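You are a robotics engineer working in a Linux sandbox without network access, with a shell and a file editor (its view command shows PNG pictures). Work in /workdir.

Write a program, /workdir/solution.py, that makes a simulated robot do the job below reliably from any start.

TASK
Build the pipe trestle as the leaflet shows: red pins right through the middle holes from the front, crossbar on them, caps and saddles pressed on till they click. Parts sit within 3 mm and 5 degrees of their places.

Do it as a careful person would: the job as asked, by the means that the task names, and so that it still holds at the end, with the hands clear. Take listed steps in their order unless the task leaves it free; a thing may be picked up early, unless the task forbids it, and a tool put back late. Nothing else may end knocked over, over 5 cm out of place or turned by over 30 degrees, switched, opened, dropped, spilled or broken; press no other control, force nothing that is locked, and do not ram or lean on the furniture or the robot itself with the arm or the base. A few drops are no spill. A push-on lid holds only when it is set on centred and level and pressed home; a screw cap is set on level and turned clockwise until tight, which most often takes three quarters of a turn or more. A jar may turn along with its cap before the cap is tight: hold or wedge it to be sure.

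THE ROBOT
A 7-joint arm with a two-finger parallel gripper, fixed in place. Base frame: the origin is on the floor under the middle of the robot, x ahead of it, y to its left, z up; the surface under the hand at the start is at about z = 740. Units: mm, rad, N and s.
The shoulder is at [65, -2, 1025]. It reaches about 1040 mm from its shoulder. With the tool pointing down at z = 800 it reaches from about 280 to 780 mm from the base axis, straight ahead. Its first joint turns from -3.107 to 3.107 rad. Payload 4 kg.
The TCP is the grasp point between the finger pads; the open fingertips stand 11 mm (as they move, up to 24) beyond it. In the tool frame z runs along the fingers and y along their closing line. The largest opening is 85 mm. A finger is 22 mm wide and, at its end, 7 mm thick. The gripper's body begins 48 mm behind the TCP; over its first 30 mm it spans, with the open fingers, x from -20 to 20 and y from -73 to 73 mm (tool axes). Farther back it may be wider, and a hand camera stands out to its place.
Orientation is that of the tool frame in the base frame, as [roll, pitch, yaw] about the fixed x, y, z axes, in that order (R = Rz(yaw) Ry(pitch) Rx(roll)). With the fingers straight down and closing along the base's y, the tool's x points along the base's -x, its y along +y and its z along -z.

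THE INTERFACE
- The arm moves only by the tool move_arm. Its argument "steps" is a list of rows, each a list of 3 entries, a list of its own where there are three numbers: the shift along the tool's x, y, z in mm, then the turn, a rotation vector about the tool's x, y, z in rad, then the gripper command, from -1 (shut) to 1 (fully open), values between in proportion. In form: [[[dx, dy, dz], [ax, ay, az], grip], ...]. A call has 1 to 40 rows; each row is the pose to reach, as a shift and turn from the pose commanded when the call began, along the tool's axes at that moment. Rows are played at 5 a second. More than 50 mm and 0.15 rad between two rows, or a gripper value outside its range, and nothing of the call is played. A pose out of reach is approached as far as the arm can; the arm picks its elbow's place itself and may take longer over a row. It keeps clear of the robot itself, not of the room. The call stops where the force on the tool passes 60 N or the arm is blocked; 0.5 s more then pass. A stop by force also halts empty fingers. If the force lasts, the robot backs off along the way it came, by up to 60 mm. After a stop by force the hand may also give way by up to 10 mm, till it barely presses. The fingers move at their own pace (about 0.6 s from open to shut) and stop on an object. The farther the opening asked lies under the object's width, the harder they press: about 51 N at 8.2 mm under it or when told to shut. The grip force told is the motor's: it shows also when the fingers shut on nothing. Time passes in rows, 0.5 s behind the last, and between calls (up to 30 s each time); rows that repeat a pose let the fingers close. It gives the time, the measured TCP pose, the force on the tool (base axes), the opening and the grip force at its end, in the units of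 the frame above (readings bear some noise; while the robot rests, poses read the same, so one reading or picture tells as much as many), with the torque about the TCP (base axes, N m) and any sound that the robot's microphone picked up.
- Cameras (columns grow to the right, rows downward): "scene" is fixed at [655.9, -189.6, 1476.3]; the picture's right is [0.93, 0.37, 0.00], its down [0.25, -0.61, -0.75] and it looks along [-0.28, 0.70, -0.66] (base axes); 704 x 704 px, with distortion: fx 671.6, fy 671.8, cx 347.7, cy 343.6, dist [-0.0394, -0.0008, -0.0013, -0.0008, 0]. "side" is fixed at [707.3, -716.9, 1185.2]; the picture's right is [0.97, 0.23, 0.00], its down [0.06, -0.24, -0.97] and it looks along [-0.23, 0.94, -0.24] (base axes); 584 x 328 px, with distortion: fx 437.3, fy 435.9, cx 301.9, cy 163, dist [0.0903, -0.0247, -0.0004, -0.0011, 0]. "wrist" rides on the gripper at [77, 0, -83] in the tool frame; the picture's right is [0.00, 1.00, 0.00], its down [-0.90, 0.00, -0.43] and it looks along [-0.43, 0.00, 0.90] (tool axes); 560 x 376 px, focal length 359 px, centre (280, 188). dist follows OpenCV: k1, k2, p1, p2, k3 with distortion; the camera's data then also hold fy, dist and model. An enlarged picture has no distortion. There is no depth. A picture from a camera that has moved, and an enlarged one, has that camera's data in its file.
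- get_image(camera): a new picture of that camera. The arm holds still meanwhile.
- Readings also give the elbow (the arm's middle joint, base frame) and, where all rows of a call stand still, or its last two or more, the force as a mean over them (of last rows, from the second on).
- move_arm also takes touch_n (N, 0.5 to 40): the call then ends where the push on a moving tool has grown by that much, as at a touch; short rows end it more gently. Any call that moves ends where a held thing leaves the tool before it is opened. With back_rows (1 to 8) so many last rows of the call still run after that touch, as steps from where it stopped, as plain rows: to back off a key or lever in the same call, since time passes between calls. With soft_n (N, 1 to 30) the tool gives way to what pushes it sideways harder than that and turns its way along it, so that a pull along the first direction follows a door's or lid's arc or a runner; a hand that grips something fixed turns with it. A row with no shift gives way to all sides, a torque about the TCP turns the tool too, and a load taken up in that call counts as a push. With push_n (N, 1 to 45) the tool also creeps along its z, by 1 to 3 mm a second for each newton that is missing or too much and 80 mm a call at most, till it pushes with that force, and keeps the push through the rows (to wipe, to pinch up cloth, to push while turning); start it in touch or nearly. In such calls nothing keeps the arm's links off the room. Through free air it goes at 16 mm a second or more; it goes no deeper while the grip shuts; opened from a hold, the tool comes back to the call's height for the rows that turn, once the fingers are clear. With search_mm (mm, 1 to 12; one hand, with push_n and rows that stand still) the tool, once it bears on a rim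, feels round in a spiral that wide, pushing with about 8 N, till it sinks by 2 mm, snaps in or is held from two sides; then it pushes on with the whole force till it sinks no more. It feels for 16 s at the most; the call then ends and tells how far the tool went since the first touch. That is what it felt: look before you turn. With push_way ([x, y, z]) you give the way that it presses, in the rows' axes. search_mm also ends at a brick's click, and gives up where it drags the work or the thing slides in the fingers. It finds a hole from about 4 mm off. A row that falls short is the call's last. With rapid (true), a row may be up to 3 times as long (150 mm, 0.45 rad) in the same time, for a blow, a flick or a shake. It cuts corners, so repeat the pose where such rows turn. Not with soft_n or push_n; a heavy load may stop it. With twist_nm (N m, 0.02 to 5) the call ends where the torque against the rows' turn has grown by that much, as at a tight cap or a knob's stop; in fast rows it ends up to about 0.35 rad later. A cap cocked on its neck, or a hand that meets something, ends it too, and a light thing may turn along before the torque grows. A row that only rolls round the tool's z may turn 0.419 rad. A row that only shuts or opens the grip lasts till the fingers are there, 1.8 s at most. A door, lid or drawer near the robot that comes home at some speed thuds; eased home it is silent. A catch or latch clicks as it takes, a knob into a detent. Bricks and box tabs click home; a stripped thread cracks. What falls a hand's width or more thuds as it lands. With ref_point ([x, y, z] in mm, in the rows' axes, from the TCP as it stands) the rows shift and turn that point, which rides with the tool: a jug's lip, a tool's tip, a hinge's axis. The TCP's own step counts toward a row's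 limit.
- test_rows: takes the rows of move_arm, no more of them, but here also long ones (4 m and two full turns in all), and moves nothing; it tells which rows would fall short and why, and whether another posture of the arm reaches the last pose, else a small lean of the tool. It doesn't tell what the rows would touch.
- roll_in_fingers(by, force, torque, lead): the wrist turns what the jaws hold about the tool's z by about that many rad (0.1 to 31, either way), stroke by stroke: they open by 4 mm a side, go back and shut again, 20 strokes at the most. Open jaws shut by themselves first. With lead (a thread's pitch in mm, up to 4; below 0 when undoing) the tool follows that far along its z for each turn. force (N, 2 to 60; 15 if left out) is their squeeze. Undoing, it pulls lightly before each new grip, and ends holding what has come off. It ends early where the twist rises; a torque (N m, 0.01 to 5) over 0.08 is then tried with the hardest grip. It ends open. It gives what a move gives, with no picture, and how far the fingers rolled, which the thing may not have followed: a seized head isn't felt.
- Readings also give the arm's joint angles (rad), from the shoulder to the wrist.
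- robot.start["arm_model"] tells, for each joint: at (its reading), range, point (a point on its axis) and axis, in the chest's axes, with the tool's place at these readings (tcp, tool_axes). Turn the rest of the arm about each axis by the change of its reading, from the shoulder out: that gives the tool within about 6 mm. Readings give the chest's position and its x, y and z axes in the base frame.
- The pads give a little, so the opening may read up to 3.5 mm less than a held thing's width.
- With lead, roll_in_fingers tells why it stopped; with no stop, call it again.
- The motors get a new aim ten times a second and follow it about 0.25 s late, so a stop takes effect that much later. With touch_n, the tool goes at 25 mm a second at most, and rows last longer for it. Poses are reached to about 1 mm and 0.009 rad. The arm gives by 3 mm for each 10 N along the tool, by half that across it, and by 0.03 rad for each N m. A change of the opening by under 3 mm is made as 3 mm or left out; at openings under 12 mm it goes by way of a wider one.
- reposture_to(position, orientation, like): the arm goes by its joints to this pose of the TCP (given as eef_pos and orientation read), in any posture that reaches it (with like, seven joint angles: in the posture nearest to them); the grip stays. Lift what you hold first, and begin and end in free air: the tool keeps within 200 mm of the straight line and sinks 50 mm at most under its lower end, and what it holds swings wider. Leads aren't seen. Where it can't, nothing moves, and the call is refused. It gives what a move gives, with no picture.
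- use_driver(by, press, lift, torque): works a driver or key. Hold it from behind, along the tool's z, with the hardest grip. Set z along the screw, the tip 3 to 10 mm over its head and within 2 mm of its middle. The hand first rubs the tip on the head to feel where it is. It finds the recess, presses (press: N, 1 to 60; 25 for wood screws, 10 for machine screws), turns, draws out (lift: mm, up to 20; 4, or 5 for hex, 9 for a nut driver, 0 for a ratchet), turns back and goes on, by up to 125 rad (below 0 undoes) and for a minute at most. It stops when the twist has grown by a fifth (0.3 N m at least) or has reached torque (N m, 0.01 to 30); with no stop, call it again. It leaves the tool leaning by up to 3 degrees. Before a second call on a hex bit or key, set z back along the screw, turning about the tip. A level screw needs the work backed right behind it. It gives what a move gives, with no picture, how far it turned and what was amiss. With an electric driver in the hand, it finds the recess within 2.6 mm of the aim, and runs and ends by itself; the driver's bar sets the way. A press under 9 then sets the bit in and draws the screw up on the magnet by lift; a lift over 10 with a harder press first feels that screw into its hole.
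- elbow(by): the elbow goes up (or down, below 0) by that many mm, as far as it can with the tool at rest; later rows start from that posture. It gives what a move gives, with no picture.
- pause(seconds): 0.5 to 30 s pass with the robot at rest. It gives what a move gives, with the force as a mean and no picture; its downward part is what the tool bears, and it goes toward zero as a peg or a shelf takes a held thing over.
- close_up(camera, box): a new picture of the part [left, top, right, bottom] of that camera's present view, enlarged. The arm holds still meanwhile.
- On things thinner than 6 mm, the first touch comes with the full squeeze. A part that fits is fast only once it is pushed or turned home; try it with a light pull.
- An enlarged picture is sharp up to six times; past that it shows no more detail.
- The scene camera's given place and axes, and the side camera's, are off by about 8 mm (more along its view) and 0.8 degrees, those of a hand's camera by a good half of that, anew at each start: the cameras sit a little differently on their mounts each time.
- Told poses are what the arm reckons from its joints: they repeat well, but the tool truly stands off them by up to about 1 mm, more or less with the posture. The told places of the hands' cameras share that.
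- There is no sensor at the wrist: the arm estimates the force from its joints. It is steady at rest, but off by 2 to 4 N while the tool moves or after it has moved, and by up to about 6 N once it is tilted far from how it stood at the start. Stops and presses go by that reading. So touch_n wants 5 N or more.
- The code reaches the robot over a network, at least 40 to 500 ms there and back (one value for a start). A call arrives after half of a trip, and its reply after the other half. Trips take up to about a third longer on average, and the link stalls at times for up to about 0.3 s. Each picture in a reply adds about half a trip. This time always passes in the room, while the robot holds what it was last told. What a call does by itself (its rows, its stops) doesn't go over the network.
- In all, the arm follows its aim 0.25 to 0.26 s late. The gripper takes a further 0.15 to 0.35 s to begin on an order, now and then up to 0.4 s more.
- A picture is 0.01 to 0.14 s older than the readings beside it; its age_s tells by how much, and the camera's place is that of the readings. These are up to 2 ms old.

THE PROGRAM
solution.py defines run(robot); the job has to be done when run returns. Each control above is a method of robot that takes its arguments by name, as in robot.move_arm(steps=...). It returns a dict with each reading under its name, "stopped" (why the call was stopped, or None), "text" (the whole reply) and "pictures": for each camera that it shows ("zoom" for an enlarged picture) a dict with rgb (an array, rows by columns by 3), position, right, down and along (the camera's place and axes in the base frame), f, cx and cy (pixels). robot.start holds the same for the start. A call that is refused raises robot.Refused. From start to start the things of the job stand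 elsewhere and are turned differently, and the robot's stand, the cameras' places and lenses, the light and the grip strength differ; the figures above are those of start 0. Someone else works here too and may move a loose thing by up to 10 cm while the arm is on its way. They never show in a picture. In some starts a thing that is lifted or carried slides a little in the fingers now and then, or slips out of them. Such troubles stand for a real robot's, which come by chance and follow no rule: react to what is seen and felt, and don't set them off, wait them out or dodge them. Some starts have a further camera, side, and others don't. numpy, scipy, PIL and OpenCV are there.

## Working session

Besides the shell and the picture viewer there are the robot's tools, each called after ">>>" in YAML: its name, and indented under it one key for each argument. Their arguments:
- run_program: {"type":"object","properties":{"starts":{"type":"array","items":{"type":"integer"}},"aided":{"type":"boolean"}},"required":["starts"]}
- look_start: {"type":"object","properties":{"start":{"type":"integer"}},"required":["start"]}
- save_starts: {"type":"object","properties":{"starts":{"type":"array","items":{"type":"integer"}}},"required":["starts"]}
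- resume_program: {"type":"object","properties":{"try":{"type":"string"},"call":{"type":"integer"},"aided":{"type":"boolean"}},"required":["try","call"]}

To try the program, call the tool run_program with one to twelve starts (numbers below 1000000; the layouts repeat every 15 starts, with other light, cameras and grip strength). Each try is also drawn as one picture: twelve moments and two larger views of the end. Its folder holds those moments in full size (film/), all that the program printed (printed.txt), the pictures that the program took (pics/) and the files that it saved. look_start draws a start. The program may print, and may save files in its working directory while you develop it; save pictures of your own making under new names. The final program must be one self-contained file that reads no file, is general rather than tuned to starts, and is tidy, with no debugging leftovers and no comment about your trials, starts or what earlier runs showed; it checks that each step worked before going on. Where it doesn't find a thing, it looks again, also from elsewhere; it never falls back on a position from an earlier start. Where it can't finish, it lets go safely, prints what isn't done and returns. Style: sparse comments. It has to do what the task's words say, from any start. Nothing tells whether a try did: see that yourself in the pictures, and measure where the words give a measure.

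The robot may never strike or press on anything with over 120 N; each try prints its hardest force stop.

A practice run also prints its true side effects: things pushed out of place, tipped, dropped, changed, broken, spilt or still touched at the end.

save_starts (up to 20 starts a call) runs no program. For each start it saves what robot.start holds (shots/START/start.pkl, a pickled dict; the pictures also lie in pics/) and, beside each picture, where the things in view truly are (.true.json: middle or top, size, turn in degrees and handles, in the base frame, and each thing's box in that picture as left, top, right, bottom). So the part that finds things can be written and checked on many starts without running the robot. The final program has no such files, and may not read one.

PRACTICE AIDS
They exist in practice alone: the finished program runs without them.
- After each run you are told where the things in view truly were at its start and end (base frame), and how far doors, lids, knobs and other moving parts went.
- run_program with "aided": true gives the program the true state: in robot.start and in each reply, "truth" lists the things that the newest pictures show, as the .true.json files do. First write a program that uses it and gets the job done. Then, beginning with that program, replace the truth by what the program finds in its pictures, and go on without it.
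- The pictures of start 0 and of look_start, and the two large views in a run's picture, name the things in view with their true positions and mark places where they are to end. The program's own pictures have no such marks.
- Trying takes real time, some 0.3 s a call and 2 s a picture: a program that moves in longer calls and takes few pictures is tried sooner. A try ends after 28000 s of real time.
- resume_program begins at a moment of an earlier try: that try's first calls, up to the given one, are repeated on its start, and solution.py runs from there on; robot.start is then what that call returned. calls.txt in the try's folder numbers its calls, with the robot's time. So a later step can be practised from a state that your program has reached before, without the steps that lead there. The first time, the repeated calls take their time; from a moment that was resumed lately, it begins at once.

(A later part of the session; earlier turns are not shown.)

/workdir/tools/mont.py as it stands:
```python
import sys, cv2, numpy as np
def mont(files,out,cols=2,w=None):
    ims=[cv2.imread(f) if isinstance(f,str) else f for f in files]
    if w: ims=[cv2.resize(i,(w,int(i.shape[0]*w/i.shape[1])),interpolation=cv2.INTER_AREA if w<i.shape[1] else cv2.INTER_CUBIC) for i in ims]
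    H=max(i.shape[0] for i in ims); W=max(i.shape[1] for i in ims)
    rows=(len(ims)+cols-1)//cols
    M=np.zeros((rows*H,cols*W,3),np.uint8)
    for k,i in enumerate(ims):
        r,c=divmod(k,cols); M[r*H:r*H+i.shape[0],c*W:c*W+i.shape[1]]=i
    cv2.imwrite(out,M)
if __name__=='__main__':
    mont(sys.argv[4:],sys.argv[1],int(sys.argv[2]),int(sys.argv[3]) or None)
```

>>> run_program:
  starts: [171,178,163,148,133,156,141,126]
  aided: true

```text
start 171: the program ran to its end; ended at 1056 s after 491 calls; force stops 0; side effects: none; picture: runs/035_start171/film.png
truly, at the start (base frame, mm): trestle foot middle [391.0, 511.0, 767.0], turned 131.0 degrees; sleeved crossbar middle [285.0, 441.0, 758.0], turned 128.0 degrees; trestle post middle [599.0, 448.0, 825.0], turned -4.0 degrees; locking pin middle [524.0, 213.0, 755.0], turned -21.0 degrees; trestle post middle [255.0, 373.0, 825.0], turned -114.0 degrees; locking pin middle [580.0, 192.0, 755.0], turned -21.0 degrees; post cap middle [617.0, 290.0, 750.0], turned -35.0 degrees; pipe saddle middle [511.0, 345.0, 755.0], turned -129.0 degrees; post cap middle [731.0, 280.0, 750.0], turned -48.0 degrees; pipe saddle middle [690.0, 362.0, 755.0], turned -70.0 degrees
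truly, at the end (base frame, mm): trestle foot middle [391.0, 511.0, 767.0], turned 131.0 degrees; sleeved crossbar middle [391.0, 512.0, 869.0], turned 131.0 degrees; trestle post middle [325.0, 586.0, 837.0], turned -49.0 degrees; locking pin middle [466.0, 444.0, 846.0], turned 131.0 degrees; trestle post middle [457.0, 436.0, 837.0], turned -139.0 degrees; locking pin middle [334.0, 594.0, 846.0], turned 131.0 degrees; post cap middle [457.0, 436.0, 921.0], turned -49.0 degrees; pipe saddle middle [414.0, 484.0, 883.0], turned -49.0 degrees; post cap middle [325.0, 586.0, 921.0], turned -49.0 degrees; pipe saddle middle [367.0, 538.0, 883.0], turned -49.0 degrees
truly, parts that move: brown sample box lid flap turns from 90 (shut) to 0 (open) degrees: 0 at the start, 0 to 0 on the way, 0 at the end; brown sample box lid turns from 90 (shut) to 0 (open) degrees: 0 at the start, 0 to 0 on the way, 0 at the end; brown sample box right lid wing turns from 90 (shut) to 0 (open) degrees: 0 at the start, 0 to 0 on the way, 0 at the end; brown sample box left lid wing turns from 90 (shut) to 0 (open) degrees: 0 at the start, 0 to 0 on the way, 0 at the end
left post: the post slipped out of the fingers
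left pin: the pin slipped out of the fingers
right saddle: the saddle slipped out of the fingers
The trestle is built.

start 178: the program ran to its end; ended at 4290 s after 1631 calls; force stops 0; side effects: tr bar is still touched; picture: runs/035_start178/film.png
truly, at the start (base frame, mm): trestle foot middle [364.0, 304.0, 767.0], turned 131.0 degrees; sleeved crossbar middle [140.0, 507.0, 758.0], turned -52.0 degrees; trestle post middle [303.0, 495.0, 825.0], turned -112.0 degrees; locking pin middle [532.0, 128.0, 755.0], turned -46.0 degrees; trestle post middle [314.0, 639.0, 825.0], turned 123.0 degrees; locking pin middle [573.0, 84.0, 755.0], turned -46.0 degrees; post cap middle [488.0, 314.0, 750.0], turned -68.0 degrees; pipe saddle middle [574.0, 304.0, 755.0], turned -44.0 degrees; post cap middle [597.0, 215.0, 750.0], turned -66.0 degrees; pipe saddle middle [684.0, 211.0, 755.0], turned -9.0 degrees; pin rest middle [550.0, 104.0, 748.0], turned -46.0 degrees; leaflet middle [615.0, 530.0, 873.0], turned -41.0 degrees
truly, at the end (base frame, mm): trestle foot middle [363.0, 303.0, 767.0], turned 131.0 degrees; sleeved crossbar middle [132.0, 199.0, 755.0], turned 129.0 degrees; trestle post middle [429.0, 227.0, 837.0], turned -139.0 degrees; locking pin middle [438.0, 235.0, 846.0], turned 132.0 degrees; trestle post middle [297.0, 378.0, 837.0], turned 132.0 degrees; locking pin middle [321.0, 408.0, 836.0], turned 144.0 degrees; post cap middle [488.0, 314.0, 750.0], turned -68.0 degrees; pipe saddle middle [574.0, 304.0, 755.0], turned -44.0 degrees; post cap middle [597.0, 215.0, 750.0], turned -66.0 degrees; pipe saddle middle [684.0, 211.0, 755.0], turned -9.0 degrees
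truly, parts that move: brown sample box lid flap turns from 90 (shut) to 0 (open) degrees: 0 at the start, 0 to 0 on the way, 0 at the end; brown sample box left lid wing turns from 90 (shut) to 0 (open) degrees: 0 at the start, 0 to 0 on the way, 0 at the end; brown sample box lid turns from 90 (shut) to 0 (open) degrees: 0 at the start, 0 to 0 on the way, 0 at the end; brown sample box left back ear turns from 90 (shut) to 0 (open) degrees: 0 at the start, 0 to 0 on the way, 0 at the end; brown sample box back wall turns from 90 (shut) to 0 (open) degrees: -0 at the start, -0 to -0 on the way, -0 at the end; brown sample box left side turns from 90 (shut) to 0 (open) degrees: 0 at the start, 0 to 0 on the way, 0 at the end; brown sample box right lid wing turns from 90 (shut) to 0 (open) degrees: 0 at the start, 0 to 0 on the way, 0 at the end
right post: the post slipped out of the fingers
left pin: the pin slipped out of the fingers
crossbar: the crossbar slipped out of the fingers
right pin: the pin does not sit right
crossbar: the crossbar is not to be seen
right pin: the pin does not sit right
right pin: the pin is not to be seen
right pin: the pin is not to be seen
right pin: the pin is not to be seen
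crossbar: the right pin could not be fitted
crossbar: the crossbar slipped out of the fingers
left pin: the pin does not sit right
right pin: the pin is not to be seen
right pin: the pin is not to be seen
right pin: the pin is not to be seen
crossbar: the right pin could not be fitted
crossbar: the crossbar slipped out of the fingers
right pin: the pin is not to be seen
right pin: the pin is not to be seen
right pin: the pin is not to be seen
crossbar: the right pin could not be fitted
crossbar: the crossbar is not to be seen
right pin: the pin is not to be seen
right pin: the pin is not to be seen
right pin: the pin is not to be seen
crossbar: the right pin could not be fitted
crossbar: the crossbar is not to be seen
Stopped: the crossbar could not be fitted. Not done: crossbar, left cap, right cap, left saddle, right saddle

start 163: the program ran to its end; ended at 1069 s after 523 calls; force stops 0; side effects: none; picture: runs/035_start163/film.png
truly, at the start (base frame, mm): trestle foot middle [364.0, 304.0, 767.0], turned 131.0 degrees; sleeved crossbar middle [140.0, 507.0, 758.0], turned -52.0 degrees; trestle post middle [303.0, 495.0, 825.0], turned -112.0 degrees; locking pin middle [532.0, 128.0, 755.0], turned -46.0 degrees; trestle post middle [314.0, 639.0, 825.0], turned 123.0 degrees; locking pin middle [573.0, 84.0, 755.0], turned -46.0 degrees; post cap middle [488.0, 314.0, 750.0], turned -68.0 degrees; pipe saddle middle [574.0, 304.0, 755.0], turned -44.0 degrees; post cap middle [597.0, 215.0, 750.0], turned -66.0 degrees; pipe saddle middle [684.0, 211.0, 755.0], turned -9.0 degrees; pin rest middle [550.0, 104.0, 748.0], turned -46.0 degrees
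truly, at the end (base frame, mm): trestle foot middle [364.0, 304.0, 767.0], turned 131.0 degrees; sleeved crossbar middle [363.0, 304.0, 869.0], turned 131.0 degrees; trestle post middle [430.0, 229.0, 837.0], turned -139.0 degrees; locking pin middle [440.0, 238.0, 846.0], turned 130.0 degrees; trestle post middle [298.0, 379.0, 837.0], turned 131.0 degrees; locking pin middle [307.0, 387.0, 846.0], turned 131.0 degrees; post cap middle [430.0, 229.0, 921.0], turned -48.0 degrees; pipe saddle middle [387.0, 277.0, 883.0], turned 132.0 degrees; post cap middle [298.0, 379.0, 921.0], turned -49.0 degrees; pipe saddle middle [339.0, 331.0, 883.0], turned 131.0 degrees; leaflet middle [615.0, 530.0, 873.0], turned -41.0 degrees
truly, parts that move: brown sample box lid flap turns from 90 (shut) to 0 (open) degrees: 0 at the start, 0 to 0 on the way, 0 at the end; brown sample box left lid wing turns from 90 (shut) to 0 (open) degrees: 0 at the start, 0 to 0 on the way, 0 at the end; brown sample box lid turns from 90 (shut) to 0 (open) degrees: 0 at the start, 0 to 0 on the way, 0 at the end; brown sample box right lid wing turns from 90 (shut) to 0 (open) degrees: 0 at the start, 0 to 0 on the way, 0 at the end
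left pin: the pin slipped out of the fingers
right pin: the pin does not go in
crossbar: the crossbar slipped out of the fingers
left cap: the cap slipped out of the fingers
left saddle: the saddle slipped out of the fingers
The trestle is built.

start 148: the program ran to its end; ended at 806 s after 419 calls; force stops 0; side effects: none; picture: runs/035_start148/film.png
truly, at the start (base frame, mm): trestle foot middle [364.0, 304.0, 767.0], turned 131.0 degrees; sleeved crossbar middle [140.0, 507.0, 758.0], turned -52.0 degrees; trestle post middle [303.0, 495.0, 825.0], turned -112.0 degrees; locking pin middle [532.0, 128.0, 755.0], turned -46.0 degrees; trestle post middle [314.0, 639.0, 825.0], turned 123.0 degrees; locking pin middle [573.0, 84.0, 755.0], turned -46.0 degrees; post cap middle [488.0, 314.0, 750.0], turned -68.0 degrees; pipe saddle middle [574.0, 304.0, 755.0], turned -44.0 degrees; post cap middle [597.0, 215.0, 750.0], turned -66.0 degrees; pipe saddle middle [684.0, 211.0, 755.0], turned -9.0 degrees; pin rest middle [550.0, 104.0, 748.0], turned -46.0 degrees; nut carton middle [711.0, 11.0, 749.0], turned 42.0 degrees
truly, at the end (base frame, mm): trestle foot middle [364.0, 304.0, 767.0], turned 131.0 degrees; sleeved crossbar middle [364.0, 304.0, 869.0], turned -49.0 degrees; trestle post middle [430.0, 229.0, 837.0], turned -139.0 degrees; locking pin middle [438.0, 237.0, 846.0], turned -50.0 degrees; trestle post middle [298.0, 379.0, 837.0], turned 131.0 degrees; locking pin middle [306.0, 387.0, 846.0], turned 131.0 degrees; post cap middle [430.0, 229.0, 921.0], turned -49.0 degrees; pipe saddle middle [387.0, 277.0, 883.0], turned -49.0 degrees; post cap middle [298.0, 379.0, 921.0], turned -49.0 degrees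; pipe saddle middle [339.0, 331.0, 883.0], turned 131.0 degrees; leaflet middle [615.0, 530.0, 873.0], turned -41.0 degrees
truly, parts that move: brown sample box lid flap turns from 90 (shut) to 0 (open) degrees: 0 at the start, 0 to 0 on the way, 0 at the end; brown sample box lid turns from 90 (shut) to 0 (open) degrees: 0 at the start, 0 to 0 on the way, 0 at the end; brown sample box left lid wing turns from 90 (shut) to 0 (open) degrees: 0 at the start, 0 to 0 on the way, 0 at the end; brown sample box right lid wing turns from 90 (shut) to 0 (open) degrees: 0 at the start, 0 to 0 on the way, 0 at the end
left post: the post slipped out of the fingers
left pin: the pin slipped out of the fingers
crossbar: the crossbar is not where it was
crossbar: the crossbar slipped out of the fingers
The trestle is built.

start 133: the program ran to its end; ended at 1338 s after 598 calls; force stops 0; side effects: tr saddle1 on the floor; picture: runs/035_start133/film.png
truly, at the start (base frame, mm): trestle foot middle [364.0, 304.0, 767.0], turned 131.0 degrees; sleeved crossbar middle [140.0, 507.0, 758.0], turned -52.0 degrees; trestle post middle [303.0, 495.0, 825.0], turned -112.0 degrees; locking pin middle [532.0, 128.0, 755.0], turned -46.0 degrees; trestle post middle [314.0, 639.0, 825.0], turned 123.0 degrees; locking pin middle [573.0, 84.0, 755.0], turned -46.0 degrees; post cap middle [488.0, 314.0, 750.0], turned -68.0 degrees; pipe saddle middle [574.0, 304.0, 755.0], turned -44.0 degrees; post cap middle [597.0, 215.0, 750.0], turned -66.0 degrees; pipe saddle middle [684.0, 211.0, 755.0], turned -9.0 degrees; leaflet middle [615.0, 530.0, 873.0], turned -41.0 degrees
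truly, at the end (base frame, mm): trestle foot middle [364.0, 304.0, 767.0], turned 131.0 degrees; sleeved crossbar middle [364.0, 304.0, 869.0], turned -49.0 degrees; trestle post middle [429.0, 229.0, 837.0], turned -139.0 degrees; locking pin middle [439.0, 236.0, 846.0], turned 130.0 degrees; trestle post middle [297.0, 380.0, 837.0], turned 131.0 degrees; locking pin middle [306.0, 387.0, 846.0], turned 131.0 degrees; post cap middle [429.0, 229.0, 921.0], turned -139.0 degrees; pipe saddle middle [387.0, 277.0, 883.0], turned -49.0 degrees; post cap middle [297.0, 380.0, 921.0], turned -49.0 degrees; pipe saddle middle [951.0, -482.0, 15.0], turned -47.0 degrees
truly, parts that move: brown sample box lid flap turns from 90 (shut) to 0 (open) degrees: 0 at the start, 0 to 0 on the way, 0 at the end; brown sample box left lid wing turns from 90 (shut) to 0 (open) degrees: 0 at the start, 0 to 0 on the way, 0 at the end; brown sample box lid turns from 90 (shut) to 0 (open) degrees: 0 at the start, 0 to 0 on the way, 0 at the end; brown sample box right lid wing turns from 90 (shut) to 0 (open) degrees: 0 at the start, 0 to 0 on the way, 0 at the end
left post: the post slipped out of the fingers
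left pin: the pin slipped out of the fingers
left cap: the cap slipped out of the fingers
right saddle: the saddle slipped out of the fingers
right saddle: the saddle is not to be seen
right saddle: the saddle is not to be seen
right saddle: the saddle is not to be seen
Stopped: the right saddle could not be fitted. Not done: right saddle

start 156: the program ran to its end; ended at 1204 s after 542 calls; force stops 0; side effects: none; picture: runs/035_start156/film.png
truly, at the start (base frame, mm): trestle foot middle [391.0, 511.0, 767.0], turned 131.0 degrees; sleeved crossbar middle [285.0, 441.0, 758.0], turned 128.0 degrees; trestle post middle [599.0, 448.0, 825.0], turned -4.0 degrees; locking pin middle [524.0, 213.0, 755.0], turned -21.0 degrees; trestle post middle [255.0, 373.0, 825.0], turned -114.0 degrees; locking pin middle [580.0, 192.0, 755.0], turned -21.0 degrees; post cap middle [617.0, 290.0, 750.0], turned -35.0 degrees; pipe saddle middle [511.0, 345.0, 755.0], turned -129.0 degrees; post cap middle [731.0, 280.0, 750.0], turned -48.0 degrees; pipe saddle middle [690.0, 362.0, 755.0], turned -70.0 degrees
truly, at the end (base frame, mm): trestle foot middle [391.0, 511.0, 767.0], turned 131.0 degrees; sleeved crossbar middle [391.0, 512.0, 869.0], turned -49.0 degrees; trestle post middle [325.0, 586.0, 837.0], turned 131.0 degrees; locking pin middle [465.0, 444.0, 846.0], turned 131.0 degrees; trestle post middle [457.0, 436.0, 837.0], turned -139.0 degrees; locking pin middle [334.0, 595.0, 846.0], turned 131.0 degrees; post cap middle [325.0, 586.0, 921.0], turned 131.0 degrees; pipe saddle middle [414.0, 484.0, 883.0], turned -49.0 degrees; post cap middle [457.0, 436.0, 921.0], turned -49.0 degrees; pipe saddle middle [367.0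, 538.0, 883.0], turned 131.0 degrees
truly, parts that move: brown sample box lid flap turns from 90 (shut) to 0 (open) degrees: 0 at the start, 0 to 0 on the way, 0 at the end; brown sample box left lid wing turns from 90 (shut) to 0 (open) degrees: 0 at the start, 0 to 0 on the way, 0 at the end; brown sample box lid turns from 90 (shut) to 0 (open) degrees: 0 at the start, 0 to 0 on the way, 0 at the end; brown sample box right lid wing turns from 90 (shut) to 0 (open) degrees: 0 at the start, 0 to 0 on the way, 0 at the end
left post: the post slipped out of the fingers
right pin: the pin slipped out of the fingers
crossbar: the crossbar slipped out of the fingers
left cap: the cap slipped out of the fingers
left cap: the cap is not where it was
The trestle is built.

start 141: the program ran to its end; ended at 806 s after 372 calls; force stops 0; side effects: tr pin0 on the floor; picture: runs/035_start141/film.png
truly, at the start (base frame, mm): trestle foot middle [391.0, 511.0, 767.0], turned 131.0 degrees; sleeved crossbar middle [285.0, 441.0, 758.0], turned 128.0 degrees; trestle post middle [599.0, 448.0, 825.0], turned -4.0 degrees; locking pin middle [524.0, 213.0, 755.0], turned -21.0 degrees; trestle post middle [255.0, 373.0, 825.0], turned -114.0 degrees; locking pin middle [580.0, 192.0, 755.0], turned -21.0 degrees; post cap middle [617.0, 290.0, 750.0], turned -35.0 degrees; pipe saddle middle [511.0, 345.0, 755.0], turned -129.0 degrees; post cap middle [731.0, 280.0, 750.0], turned -48.0 degrees; pipe saddle middle [690.0, 362.0, 755.0], turned -70.0 degrees; pin rest middle [551.0, 199.0, 748.0], turned -21.0 degrees; nut carton middle [781.0, 81.0, 749.0], turned 42.0 degrees; washer carton middle [859.0, 159.0, 749.0], turned 42.0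 degrees; brown sample box lid flap middle [876.0, 29.0, 741.0], turned to 0.0 degrees (shut 90.0, open 0.0); brown sample box left lid wing middle [861.0, -112.0, 741.0], turned to 0.0 degrees (shut 90.0, open 0.0)
truly, at the end (base frame, mm): trestle foot middle [391.0, 511.0, 767.0], turned 131.0 degrees; sleeved crossbar middle [285.0, 441.0, 758.0], turned 128.0 degrees; trestle post middle [457.0, 436.0, 837.0], turned 41.0 degrees; locking pin middle [124.0, 252.0, 9.0], turned 57.0 degrees; trestle post middle [325.0, 587.0, 837.0], turned -139.0 degrees; locking pin middle [466.0, 444.0, 846.0], turned 131.0 degrees; post cap middle [617.0, 290.0, 750.0], turned -35.0 degrees; pipe saddle middle [511.0, 345.0, 755.0], turned -129.0 degrees; post cap middle [731.0, 280.0, 750.0], turned -48.0 degrees; pipe saddle middle [690.0, 362.0, 755.0], turned -70.0 degrees
truly, parts that move: brown sample box lid flap turns from 90 (shut) to 0 (open) degrees: 0 at the start, 0 to 0 on the way, 0 at the end; brown sample box left lid wing turns from 90 (shut) to 0 (open) degrees: 0 at the start, 0 to 0 on the way, 0 at the end; brown sample box lid turns from 90 (shut) to 0 (open) degrees: 0 at the start, 0 to 0 on the way, 0 at the end
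left pin: the pin slipped out of the fingers
right pin: the pin is not to be seen
right pin: the pin is not to be seen
right pin: the pin is not to be seen
Stopped: the right pin could not be fitted. Not done: right pin, crossbar, left cap, right cap, left saddle, right saddle

start 126: the program ran to its end; ended at 2783 s after 1072 calls; force stops 0; side effects: tr saddle1 on the floor; picture: runs/035_start126/film.png
truly, at the start (base frame, mm): trestle foot middle [391.0, 511.0, 767.0], turned 131.0 degrees; sleeved crossbar middle [285.0, 441.0, 758.0], turned 128.0 degrees; trestle post middle [599.0, 448.0, 825.0], turned -4.0 degrees; locking pin middle [524.0, 213.0, 755.0], turned -21.0 degrees; trestle post middle [255.0, 373.0, 825.0], turned -114.0 degrees; locking pin middle [580.0, 192.0, 755.0], turned -21.0 degrees; post cap middle [617.0, 290.0, 750.0], turned -35.0 degrees; pipe saddle middle [511.0, 345.0, 755.0], turned -129.0 degrees; post cap middle [731.0, 280.0, 750.0], turned -48.0 degrees; pipe saddle middle [690.0, 362.0, 755.0], turned -70.0 degrees; pin rest middle [551.0, 199.0, 748.0], turned -21.0 degrees
truly, at the end (base frame, mm): trestle foot middle [391.0, 511.0, 767.0], turned 131.0 degrees; sleeved crossbar middle [391.0, 512.0, 869.0], turned -49.0 degrees; trestle post middle [325.0, 587.0, 837.0], turned 131.0 degrees; locking pin middle [466.0, 443.0, 846.0], turned 130.0 degrees; trestle post middle [457.0, 436.0, 837.0], turned -139.0 degrees; locking pin middle [335.0, 594.0, 846.0], turned 131.0 degrees; post cap middle [457.0, 436.0, 921.0], turned -49.0 degrees; pipe saddle middle [414.0, 484.0, 883.0], turned -49.0 degrees; post cap middle [325.0, 587.0, 921.0], turned -49.0 degrees; pipe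 saddle middle [321.0, 511.0, 20.0], turned 149.0 degrees
truly, parts that move: brown sample box lid flap turns from 90 (shut) to 0 (open) degrees: 0 at the start, 0 to 0 on the way, 0 at the end; brown sample box left lid wing turns from 90 (shut) to 0 (open) degrees: 0 at the start, 0 to 0 on the way, 0 at the end; brown sample box right lid wing turns from 90 (shut) to 0 (open) degrees: 0 at the start, 0 to 0 on the way, 0 at the end; brown sample box lid turns from 90 (shut) to 0 (open) degrees: 0 at the start, 0 to 0 on the way, 0 at the end
left post: the post slipped out of the fingers
left post: the post could not be gripped
left post: the post slipped out of the fingers
crossbar: the crossbar slipped out of the fingers
crossbar: the crossbar slipped out of the fingers
crossbar: the crossbar slipped out of the fingers
crossbar: the crossbar slipped out of the fingers
crossbar: the crossbar slipped out of the fingers
left saddle: the saddle slipped out of the fingers
right saddle: the saddle slipped out of the fingers
right saddle: the saddle slipped out of the fingers
right saddle: the saddle is not to be seen
right saddle: the saddle is not to be seen
right saddle: the saddle is not to be seen
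Stopped: the right saddle could not be fitted. Not done: right saddle
```

```bash
cd /workdir && tools/drops.sh 035
```

```text
== 035_start126 [1072] cpu 519.55 Stopped: the right saddle could not be fitted. Not done: right saddle
  UNTWIST st1:616,290,750/t0/0.98 
  [67]DROP post@438,420,925 [70]SLIP st2:524,490,783/t111/0.92 R505 [96]<could not be gripped> st3:524,490,784/t111/0.90 R519 st4:90,631,755/t90/0.97 R371 st5:60,630,755/t90/0.85 R263 [172]SLIP st6:62,630,753/t90/0.84 R263 st7:60,628,825/t0/0.79 pos pos pin pin(7 2 0.97) pin [344]SLIP st8:265,320,755/t93/0.80 pin pin R286 
  [376]DROP crossbar@86,614,827 [379]SLIP st9:90,634,758/t90/0.71 pin pin R371 st10:90,660,758/t90/0.67 R292 [434]SLIP st11:88,618,758/t180/0.71 pin pin R656 st12:106,656,758/t90/0.73 R371 st13:90,660,758/t90/0.68 R292 st14:108,655,758/t0/0.82 [545]SLIP pin pin [578]SLIP pin pin cro cap cap 
  [678]DROP saddle@338,362,972 [681]SLIP sad sad R111 st15:721,150,756/t0/0.97 [761]SLIP st16:628,395,756/t180/0.96 R500 st17:600,31,760/t90/0.79 R246 st18:690,91,756/t0/0.97 [846]SLIP st19:362,536,880/t15/0.18 [923]<is not to be seen> st20:362,536,881/t15/0.22 [998]<is not to be seen> st21:362,535,881/t15/0.19 [1071]<is not to be seen>
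== 035_start133 [598] cpu 216.60 Stopped: the right saddle could not be fitted. Not done: right saddle
  
  [58]DROP post@429,228,908 [61]SLIP st1:429,228,837/t0/0.94 pos pos 
  [112]DROP pin@501,155,979 [115]SLIP pin pin cro 
  [222]DROP cap@496,307,805 [225]SLIP st2:554,238,750/t180/0.89 R444 st3:390,480,757/t90/0.84 cap cap sad sad 
  [370]DROP saddle@338,292,947 [373]SLIP st4:340,321,879/t14/0.14 [450]<is not to be seen> st5:338,333,883/t14/0.18 [524]<is not to be seen> st6:338,333,883/t14/0.20 [597]<is not to be seen>
== 035_start141 [372] cpu 85.10 Stopped: the right pin could not be fitted. Not done: right pin, crossbar, left cap, right cap, left saddle, right saddle
  st1:580,193,755/t0/0.80 pos pos 
  [101]DROP pin@411,396,958 [104]SLIP st2:501,473,844/t12/0.09 pin [218]<is not to be seen> st3:332,591,859/t4/0.13 [297]<is not to be seen> st4:332,590,852/t11/0.12 [371]<is not to be seen>
== 035_start148 [419] cpu 51.53 The trestle is built.
  st1:304,495,825/t0/0.92 
  [64]DROP post@398,307,880 [67]SLIP st2:336,215,764/t96/0.82 R346 st3:449,420,755/t90/0.88 pos pos 
  [164]DROP pin@528,143,802 [167]SLIP pin pin [241]<is not where it was> pin pin 
  [272]DROP crossbar@203,308,966 [275]SLIP pin pin cro cap cap sad sad sad
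== 035_start156 [542] cpu 89.16 The trestle is built.
  
  [54]DROP post@437,418,932 [57]SLIP st1:406,292,755/t90/0.80 R374 st2:61,630,755/t90/0.94 R263 st3:60,629,825/t0/0.93 pos pos pin 
  [214]DROP pin@371,625,985 [217]SLIP st4:365,634,753/t7/0.94 pin(6 2 1.00) pin 
  [282]DROP crossbar@378,359,966 [285]SLIP pin pin cro 
  [338]DROP cap@618,290,805 [341]SLIP st5:675,260,750/t180/0.77 R443 st6:600,31,757/t90/0.84 [389]<is not where it was> cap cap sad sad R111 st7:720,151,756/t0/0.99 sad sad
== 035_start163 [523] cpu 115.07 The trestle is built.
  pos pos 
  [95]DROP pin@534,133,804 [98]SLIP st1:546,143,761/t6/0.74 pin [199]<does not go in> st2:270,570,750/t0/0.81 pin 
  [256]DROP crossbar@351,294,992 [259]SLIP st3:310,216,758/t90/0.73 pin pin R228 st4:136,538,758/t0/0.70 cro 
  [346]DROP cap@430,229,963 [349]SLIP st5:x st6:x st7:429,230,926/t14/0.87 cap cap 
  [444]DROP saddle@472,392,953 [447]SLIP sad sad sad sad
== 035_start171 [491] cpu 106.82 The trestle is built.
  st1:579,192,755/t1/0.91 
  [62]DROP post@484,423,929 [65]SLIP st2:377,323,756/t90/0.81 R436 st3:60,630,755/t90/0.78 R263 st4:60,630,825/t0/0.87 pos pos 
  [192]DROP pin@352,314,957 [195]SLIP st5:307,288,749/t0/0.83 pin pin(6 3 0.99) pin(1 2 0.46) cro cap cap sad R111 
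  [391]DROP saddle@689,361,800 [394]SLIP st6:784,254,756/t180/0.95 R490 st7:600,30,760/t90/0.69 R246 st8:690,90,756/t0/0.98 sad
== 035_start178 [1631] cpu 4544.98 Stopped: the crossbar could not be fitted. Not done: crossbar, left cap, right cap, left saddle, right saddle
  pos [71]SLIP pos 
  [114]DROP pin@528,143,803 [117]SLIP pin pin 
  [204]DROP crossbar@288,395,992 [207]SLIP st1:362,305,876/t4/0.34 st2:x pin pin(1 2 0.30) [271]<does not sit right> st3:306,388,848/t6/0.79 st4:x pin st5:x [367]<is not to be seen> st6:364,304,867/t3/0.33 pin pin(0 3 0.13) [422]<does not sit right> st7:390,394,767/t90/0.70 st8:339,417,849/t5/0.22 st9:x st10:x [525]<is not to be seen> st11:338,417,848/t12/0.20 st12:x st13:x [620]<is not to be seen> st14:338,418,850/t4/0.23 st15:x st16:x [717]<is not to be seen> [717]<the right pin could not be fitted> R246 st17:138,538,758/t0/0.83 [762]SLIP pin(10 4 0.23) [812]<does not sit right> st18:448,246,843/t24/0.91 st19:x st20:x pin [932]<is not to be seen> st21:339,418,852/t11/0.20 [1012]<is not to be seen> st22:339,418,853/t13/0.21 [1089]<is not to be seen> [1089]<the right pin could not be fitted> [1109]SLIP st23:361,304,869/t3/0.30 pin [1181]<is not to be seen> st24:338,417,853/t8/0.17 [1260]<is not to be seen> st25:338,418,852/t6/0.17 [1339]<is not to be seen> [1339]<the right pin could not be fitted> [1361]<is not to be seen> st26:x st27:362,303,868/t3/0.29 pin [1441]<is not to be seen> st28:340,418,856/t9/0.18 [1523]<is not to be seen> st29:338,416,853/t7/0.19 st30:x [1608]<is not to be seen> [1608]<the right pin could not be fitted> [1629]<is not to be seen>
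```

```bash
cd /workdir/runs/035_start178 && ls | head -30 | tr '\n' ' '; awk -F'[][]' '$2>=196 && $2<=272' log.txt | grep -v "hold swung\|hold sunk\|views \|blotch" | cut -c1-210 | grep -v "  mv " | head -70; python3 /workdir/tools/mont.py /workdir/tmp/a.png 1 1680 study1.jpg study2.jpg study3.jpg
```

```text
al003.pkl al005.pkl al006.pkl al009.pkl al010.pkl al012.pkl al014.pkl al018.pkl al020.pkl al021.pkl al024.pkl al025.pkl al027.pkl al029.pkl al037.pkl al039.pkl al040.pkl al043.pkl al044.pkl al045.pkl al046.pkl al047.pkl al049.pkl al051.pkl al052.pkl al055.pkl al056.pkl al057.pkl al058.pkl al059.pkl [201] fit#62 crossbar (139.7 507.0 758.0) yaw 128.1 tilt 0.0 sc 0.67 ev 29 true [140.0, 507.0, 758.0] -52.0
[201] fit#63 crossbar (139.7 507.0 758.0) yaw 128.1 tilt 0.0 sc 0.66 ev 28 true [140.0, 507.0, 758.0] -52.0
[204] !! DROP crossbar [288. 395. 992.]
[207] !! trouble crossbar the crossbar slipped out of the fingers
[217] fit#64 leaflet (602.5 516.6 872.5) yaw -40.6 tilt 60.0 sc 1.00 ev 22 
[217] fit#65 saddle (572.5 304.3 755.5) yaw 136.5 tilt 0.0 sc 0.93 ev 87 true [574.0, 304.0, 755.0] -44.0
[217] fit#66 cap (487.3 313.8 750.5) yaw 22.4 tilt 0.0 sc 0.85 ev 80 true [488.0, 314.0, 750.0] -68.0
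[217] fit#67 cap (595.8 215.1 750.5) yaw 25.9 tilt 0.0 sc 0.92 ev 44 true [597.0, 215.0, 750.0] -66.0
[217] search crossbar 0.16/0.26/-252 0.16/0.23/-190 0.15/0.18/-324 0.14/0.23/-279 0.14/0.14/-190 0.14/0.14/-83 best crossbar (310.1 476.3 758.0) yaw 114.1 tilt 0.0 sc 0.14 ev -83
[217] search crossbar 0.23/0.29/-109 0.23/0.27/-147 0.21/0.25/-102 0.20/0.24/-82 0.20/0.27/-117 0.19/0.27/-54 0.17/0.35/-54 0.17/0.26/-72 0.16/0.25/-275 0.16/0.22/-182 0.15/0.19/-329 0.15/0.23/-307 best crossba
[217] search crossbar 0.29/0.17/-20 0.28/0.20/-17 0.26/0.37/-52 0.25/0.37/-55 0.24/0.30/-141 0.24/0.27/-141 0.23/0.36/-64 0.23/0.29/-126 0.23/0.39/-40 0.23/0.25/-143 0.23/0.24/-188 0.22/0.25/-160 0.22/0.28/-134
[225] in place? crossbar (362.4 305.4 876.2) yaw 131.3 tilt 4.3 sc 0.34 ev -95 short 6.78 aside 1.64 askew 0.07
[225] study#1 crossbar [363. 304. 852.] -> crossbar (362.4 305.4 876.2) yaw 131.3 tilt 4.3 sc 0.34 ev -95 true [357. 320. 850.] [237.0, 37.0, 36.0]
[225] thing foot (362.8 304.2 767.0) yaw 131.3 tilt 0.0 sc 0.87 ev 39
[225] thing leaflet (602.5 516.6 872.5) yaw -40.6 tilt 60.0 sc 1.00 ev 22
[225] thing post (429.2 229.0 837.0) yaw 131.2 tilt 0.0 sc 0.96 ev 59
[225] thing pin (305.3 386.6 847.0) yaw 131.3 tilt 0.0 sc 1.00 ev 29
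[225] thing saddle (572.5 304.3 755.5) yaw 136.5 tilt 0.0 sc 0.93 ev 87
[225] thing saddle (683.8 211.5 755.5) yaw 171.2 tilt 0.0 sc 0.83 ev 59
[225] thing cap (487.3 313.8 750.5) yaw 22.4 tilt 0.0 sc 0.85 ev 80
[225] thing cap (595.8 215.1 750.5) yaw 25.9 tilt 0.0 sc 0.92 ev 44
[225] thing post (297.0 379.3 837.0) yaw 131.2 tilt 0.0 sc 0.97 ev 65
[225] thing pin (437.5 236.2 847.0) yaw 131.3 tilt 0.0 sc 0.98 ev 32
[234] fit#68 leaflet (602.5 516.6 872.5) yaw -40.6 tilt 60.0 sc 1.00 ev 93 
[234] fit#69 saddle (573.2 304.2 755.5) yaw 136.1 tilt 0.0 sc 0.93 ev 190 true [574.0, 304.0, 755.0] -44.0
[234] fit#70 saddle (682.9 211.5 755.5) yaw 169.9 tilt 0.0 sc 0.88 ev 71 true [684.0, 211.0, 755.0] -9.0
[234] fit#71 cap (487.3 313.9 750.5) yaw 22.4 tilt 0.0 sc 0.88 ev 124 true [488.0, 314.0, 750.0] -68.0
[234] fit#72 cap (596.4 215.3 750.5) yaw 24.0 tilt 0.0 sc 0.90 ev 87 true [597.0, 215.0, 750.0] -66.0
[234] search crossbar 0.23/0.29/-201 0.21/0.29/-47 0.21/0.24/-391 0.18/0.24/-252 0.18/0.24/-358 0.18/0.56/9 best crossbar (502.3 540.0 758.0) yaw 140.4 tilt 180.0 sc 0.56 ev 9
[234] search crossbar 0.30/0.23/-191 0.28/0.23/-116 0.26/0.25/-195 0.26/0.23/-367 0.23/0.30/-197 0.22/0.29/-94 0.22/0.27/-122 0.22/0.31/-121 0.21/0.29/-46 0.20/0.32/-96 0.18/0.48/1 0.17/0.27/-113 best crossbar 
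[234] search crossbar 0.29/0.28/-170 0.28/0.26/-146 0.27/0.22/-293 0.27/0.23/-67 0.27/0.29/-168 0.27/0.24/-247 0.27/0.28/-159 0.27/0.26/-188 0.27/0.27/-121 0.26/0.27/-189 0.26/0.29/-99 0.26/0.24/-87 0.26/0.30/-
[234] thing foot (362.8 304.2 767.0) yaw 131.3 tilt 0.0 sc 0.87 ev 39
[234] thing leaflet (602.5 516.6 872.5) yaw -40.6 tilt 60.0 sc 1.00 ev 93
[234] thing post (429.2 229.0 837.0) yaw 131.2 tilt 0.0 sc 0.96 ev 59
[234] thing pin (305.3 386.6 847.0) yaw 131.3 tilt 0.0 sc 1.00 ev 29
[234] thing saddle (573.2 304.2 755.5) yaw 136.1 tilt 0.0 sc 0.93 ev 190
[234] thing saddle (682.9 211.5 755.5) yaw 169.9 tilt 0.0 sc 0.88 ev 71
[234] thing cap (487.3 313.9 750.5) yaw 22.4 tilt 0.0 sc 0.88 ev 124
[234] thing cap (596.4 215.3 750.5) yaw 24.0 tilt 0.0 sc 0.90 ev 87
[234] thing post (297.0 379.3 837.0) yaw 131.2 tilt 0.0 sc 0.97 ev 65
[234] thing pin (437.5 236.2 847.0) yaw 131.3 tilt 0.0 sc 0.98 ev 32
[257] fit#73 saddle (573.0 304.4 755.5) yaw 135.8 tilt 0.0 sc 0.94 ev 199 true [574.0, 304.0, 755.0] -44.0
[257] fit#74 saddle (682.9 212.0 755.5) yaw 170.8 tilt 0.0 sc 0.93 ev 171 true [684.0, 211.0, 755.0] -9.0
[257] fit#75 cap (487.3 313.9 750.5) yaw 22.4 tilt 0.0 sc 0.88 ev 100 true [488.0, 314.0, 750.0] -68.0
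[257] fit#76 cap (596.1 215.6 750.5) yaw 24.0 tilt 0.0 sc 0.92 ev 82 true [597.0, 215.0, 750.0] -66.0
[257] search crossbar 0.22/0.30/-51 0.21/0.22/-212 0.21/0.28/-197 0.19/0.24/-229 0.18/0.26/-70 0.17/0.49/6 best crossbar (504.6 543.0 758.0) yaw 142.3 tilt 0.0 sc 0.49 ev 6
[257] search crossbar 0.27/0.20/-206 0.25/0.27/-127 0.25/0.23/-144 0.23/0.15/-79 0.22/0.30/-50 0.22/0.32/-80 0.21/0.84/9 0.21/0.30/-137 0.21/0.71/5 0.20/0.23/-92 0.20/0.33/-56 0.18/0.39/-27 best crossbar (671.0
[265] search crossbar 0.25/0.25/-46 0.22/0.29/-30 0.21/0.22/-26 0.21/0.39/-4 0.21/0.19/-64 0.21/0.00/0 0.20/0.28/-32 0.20/0.21/-86 0.20/0.26/-58 0.20/0.22/-45 0.20/0.24/-52 0.20/0.26/-57 best crossbar (640.9 43
[265] study#2 crossbar [671. 456. 759.] -> None true [357. 320. 850.] [237.0, 37.0, 36.0]
[268] fit#77 pin (437.6 236.1 845.5) yaw 131.1 tilt 0.1 sc 1.00 ev 25 true [439.0, 236.0, 846.0] 132.0
[268] !! misfit left pin short 0.03 aside 1.58 askew 0.23 score 1.00 clicked False
[271] fit#78 pin (306.5 386.0 846.6) yaw 130.6 tilt 0.0 sc 0.31 ev -7 true [307.0, 388.0, 847.0] 129.0
[271] fit#79 pin (306.7 385.7 846.7) yaw 131.1 tilt 0.0 sc 0.30 ev -7 true [307.0, 388.0, 847.0] 129.0
[271] !! misfit right pin short 0.52 aside 1.65 askew 0.16 score 0.30 clicked False
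[271] !! trouble right pin the pin does not sit right
```

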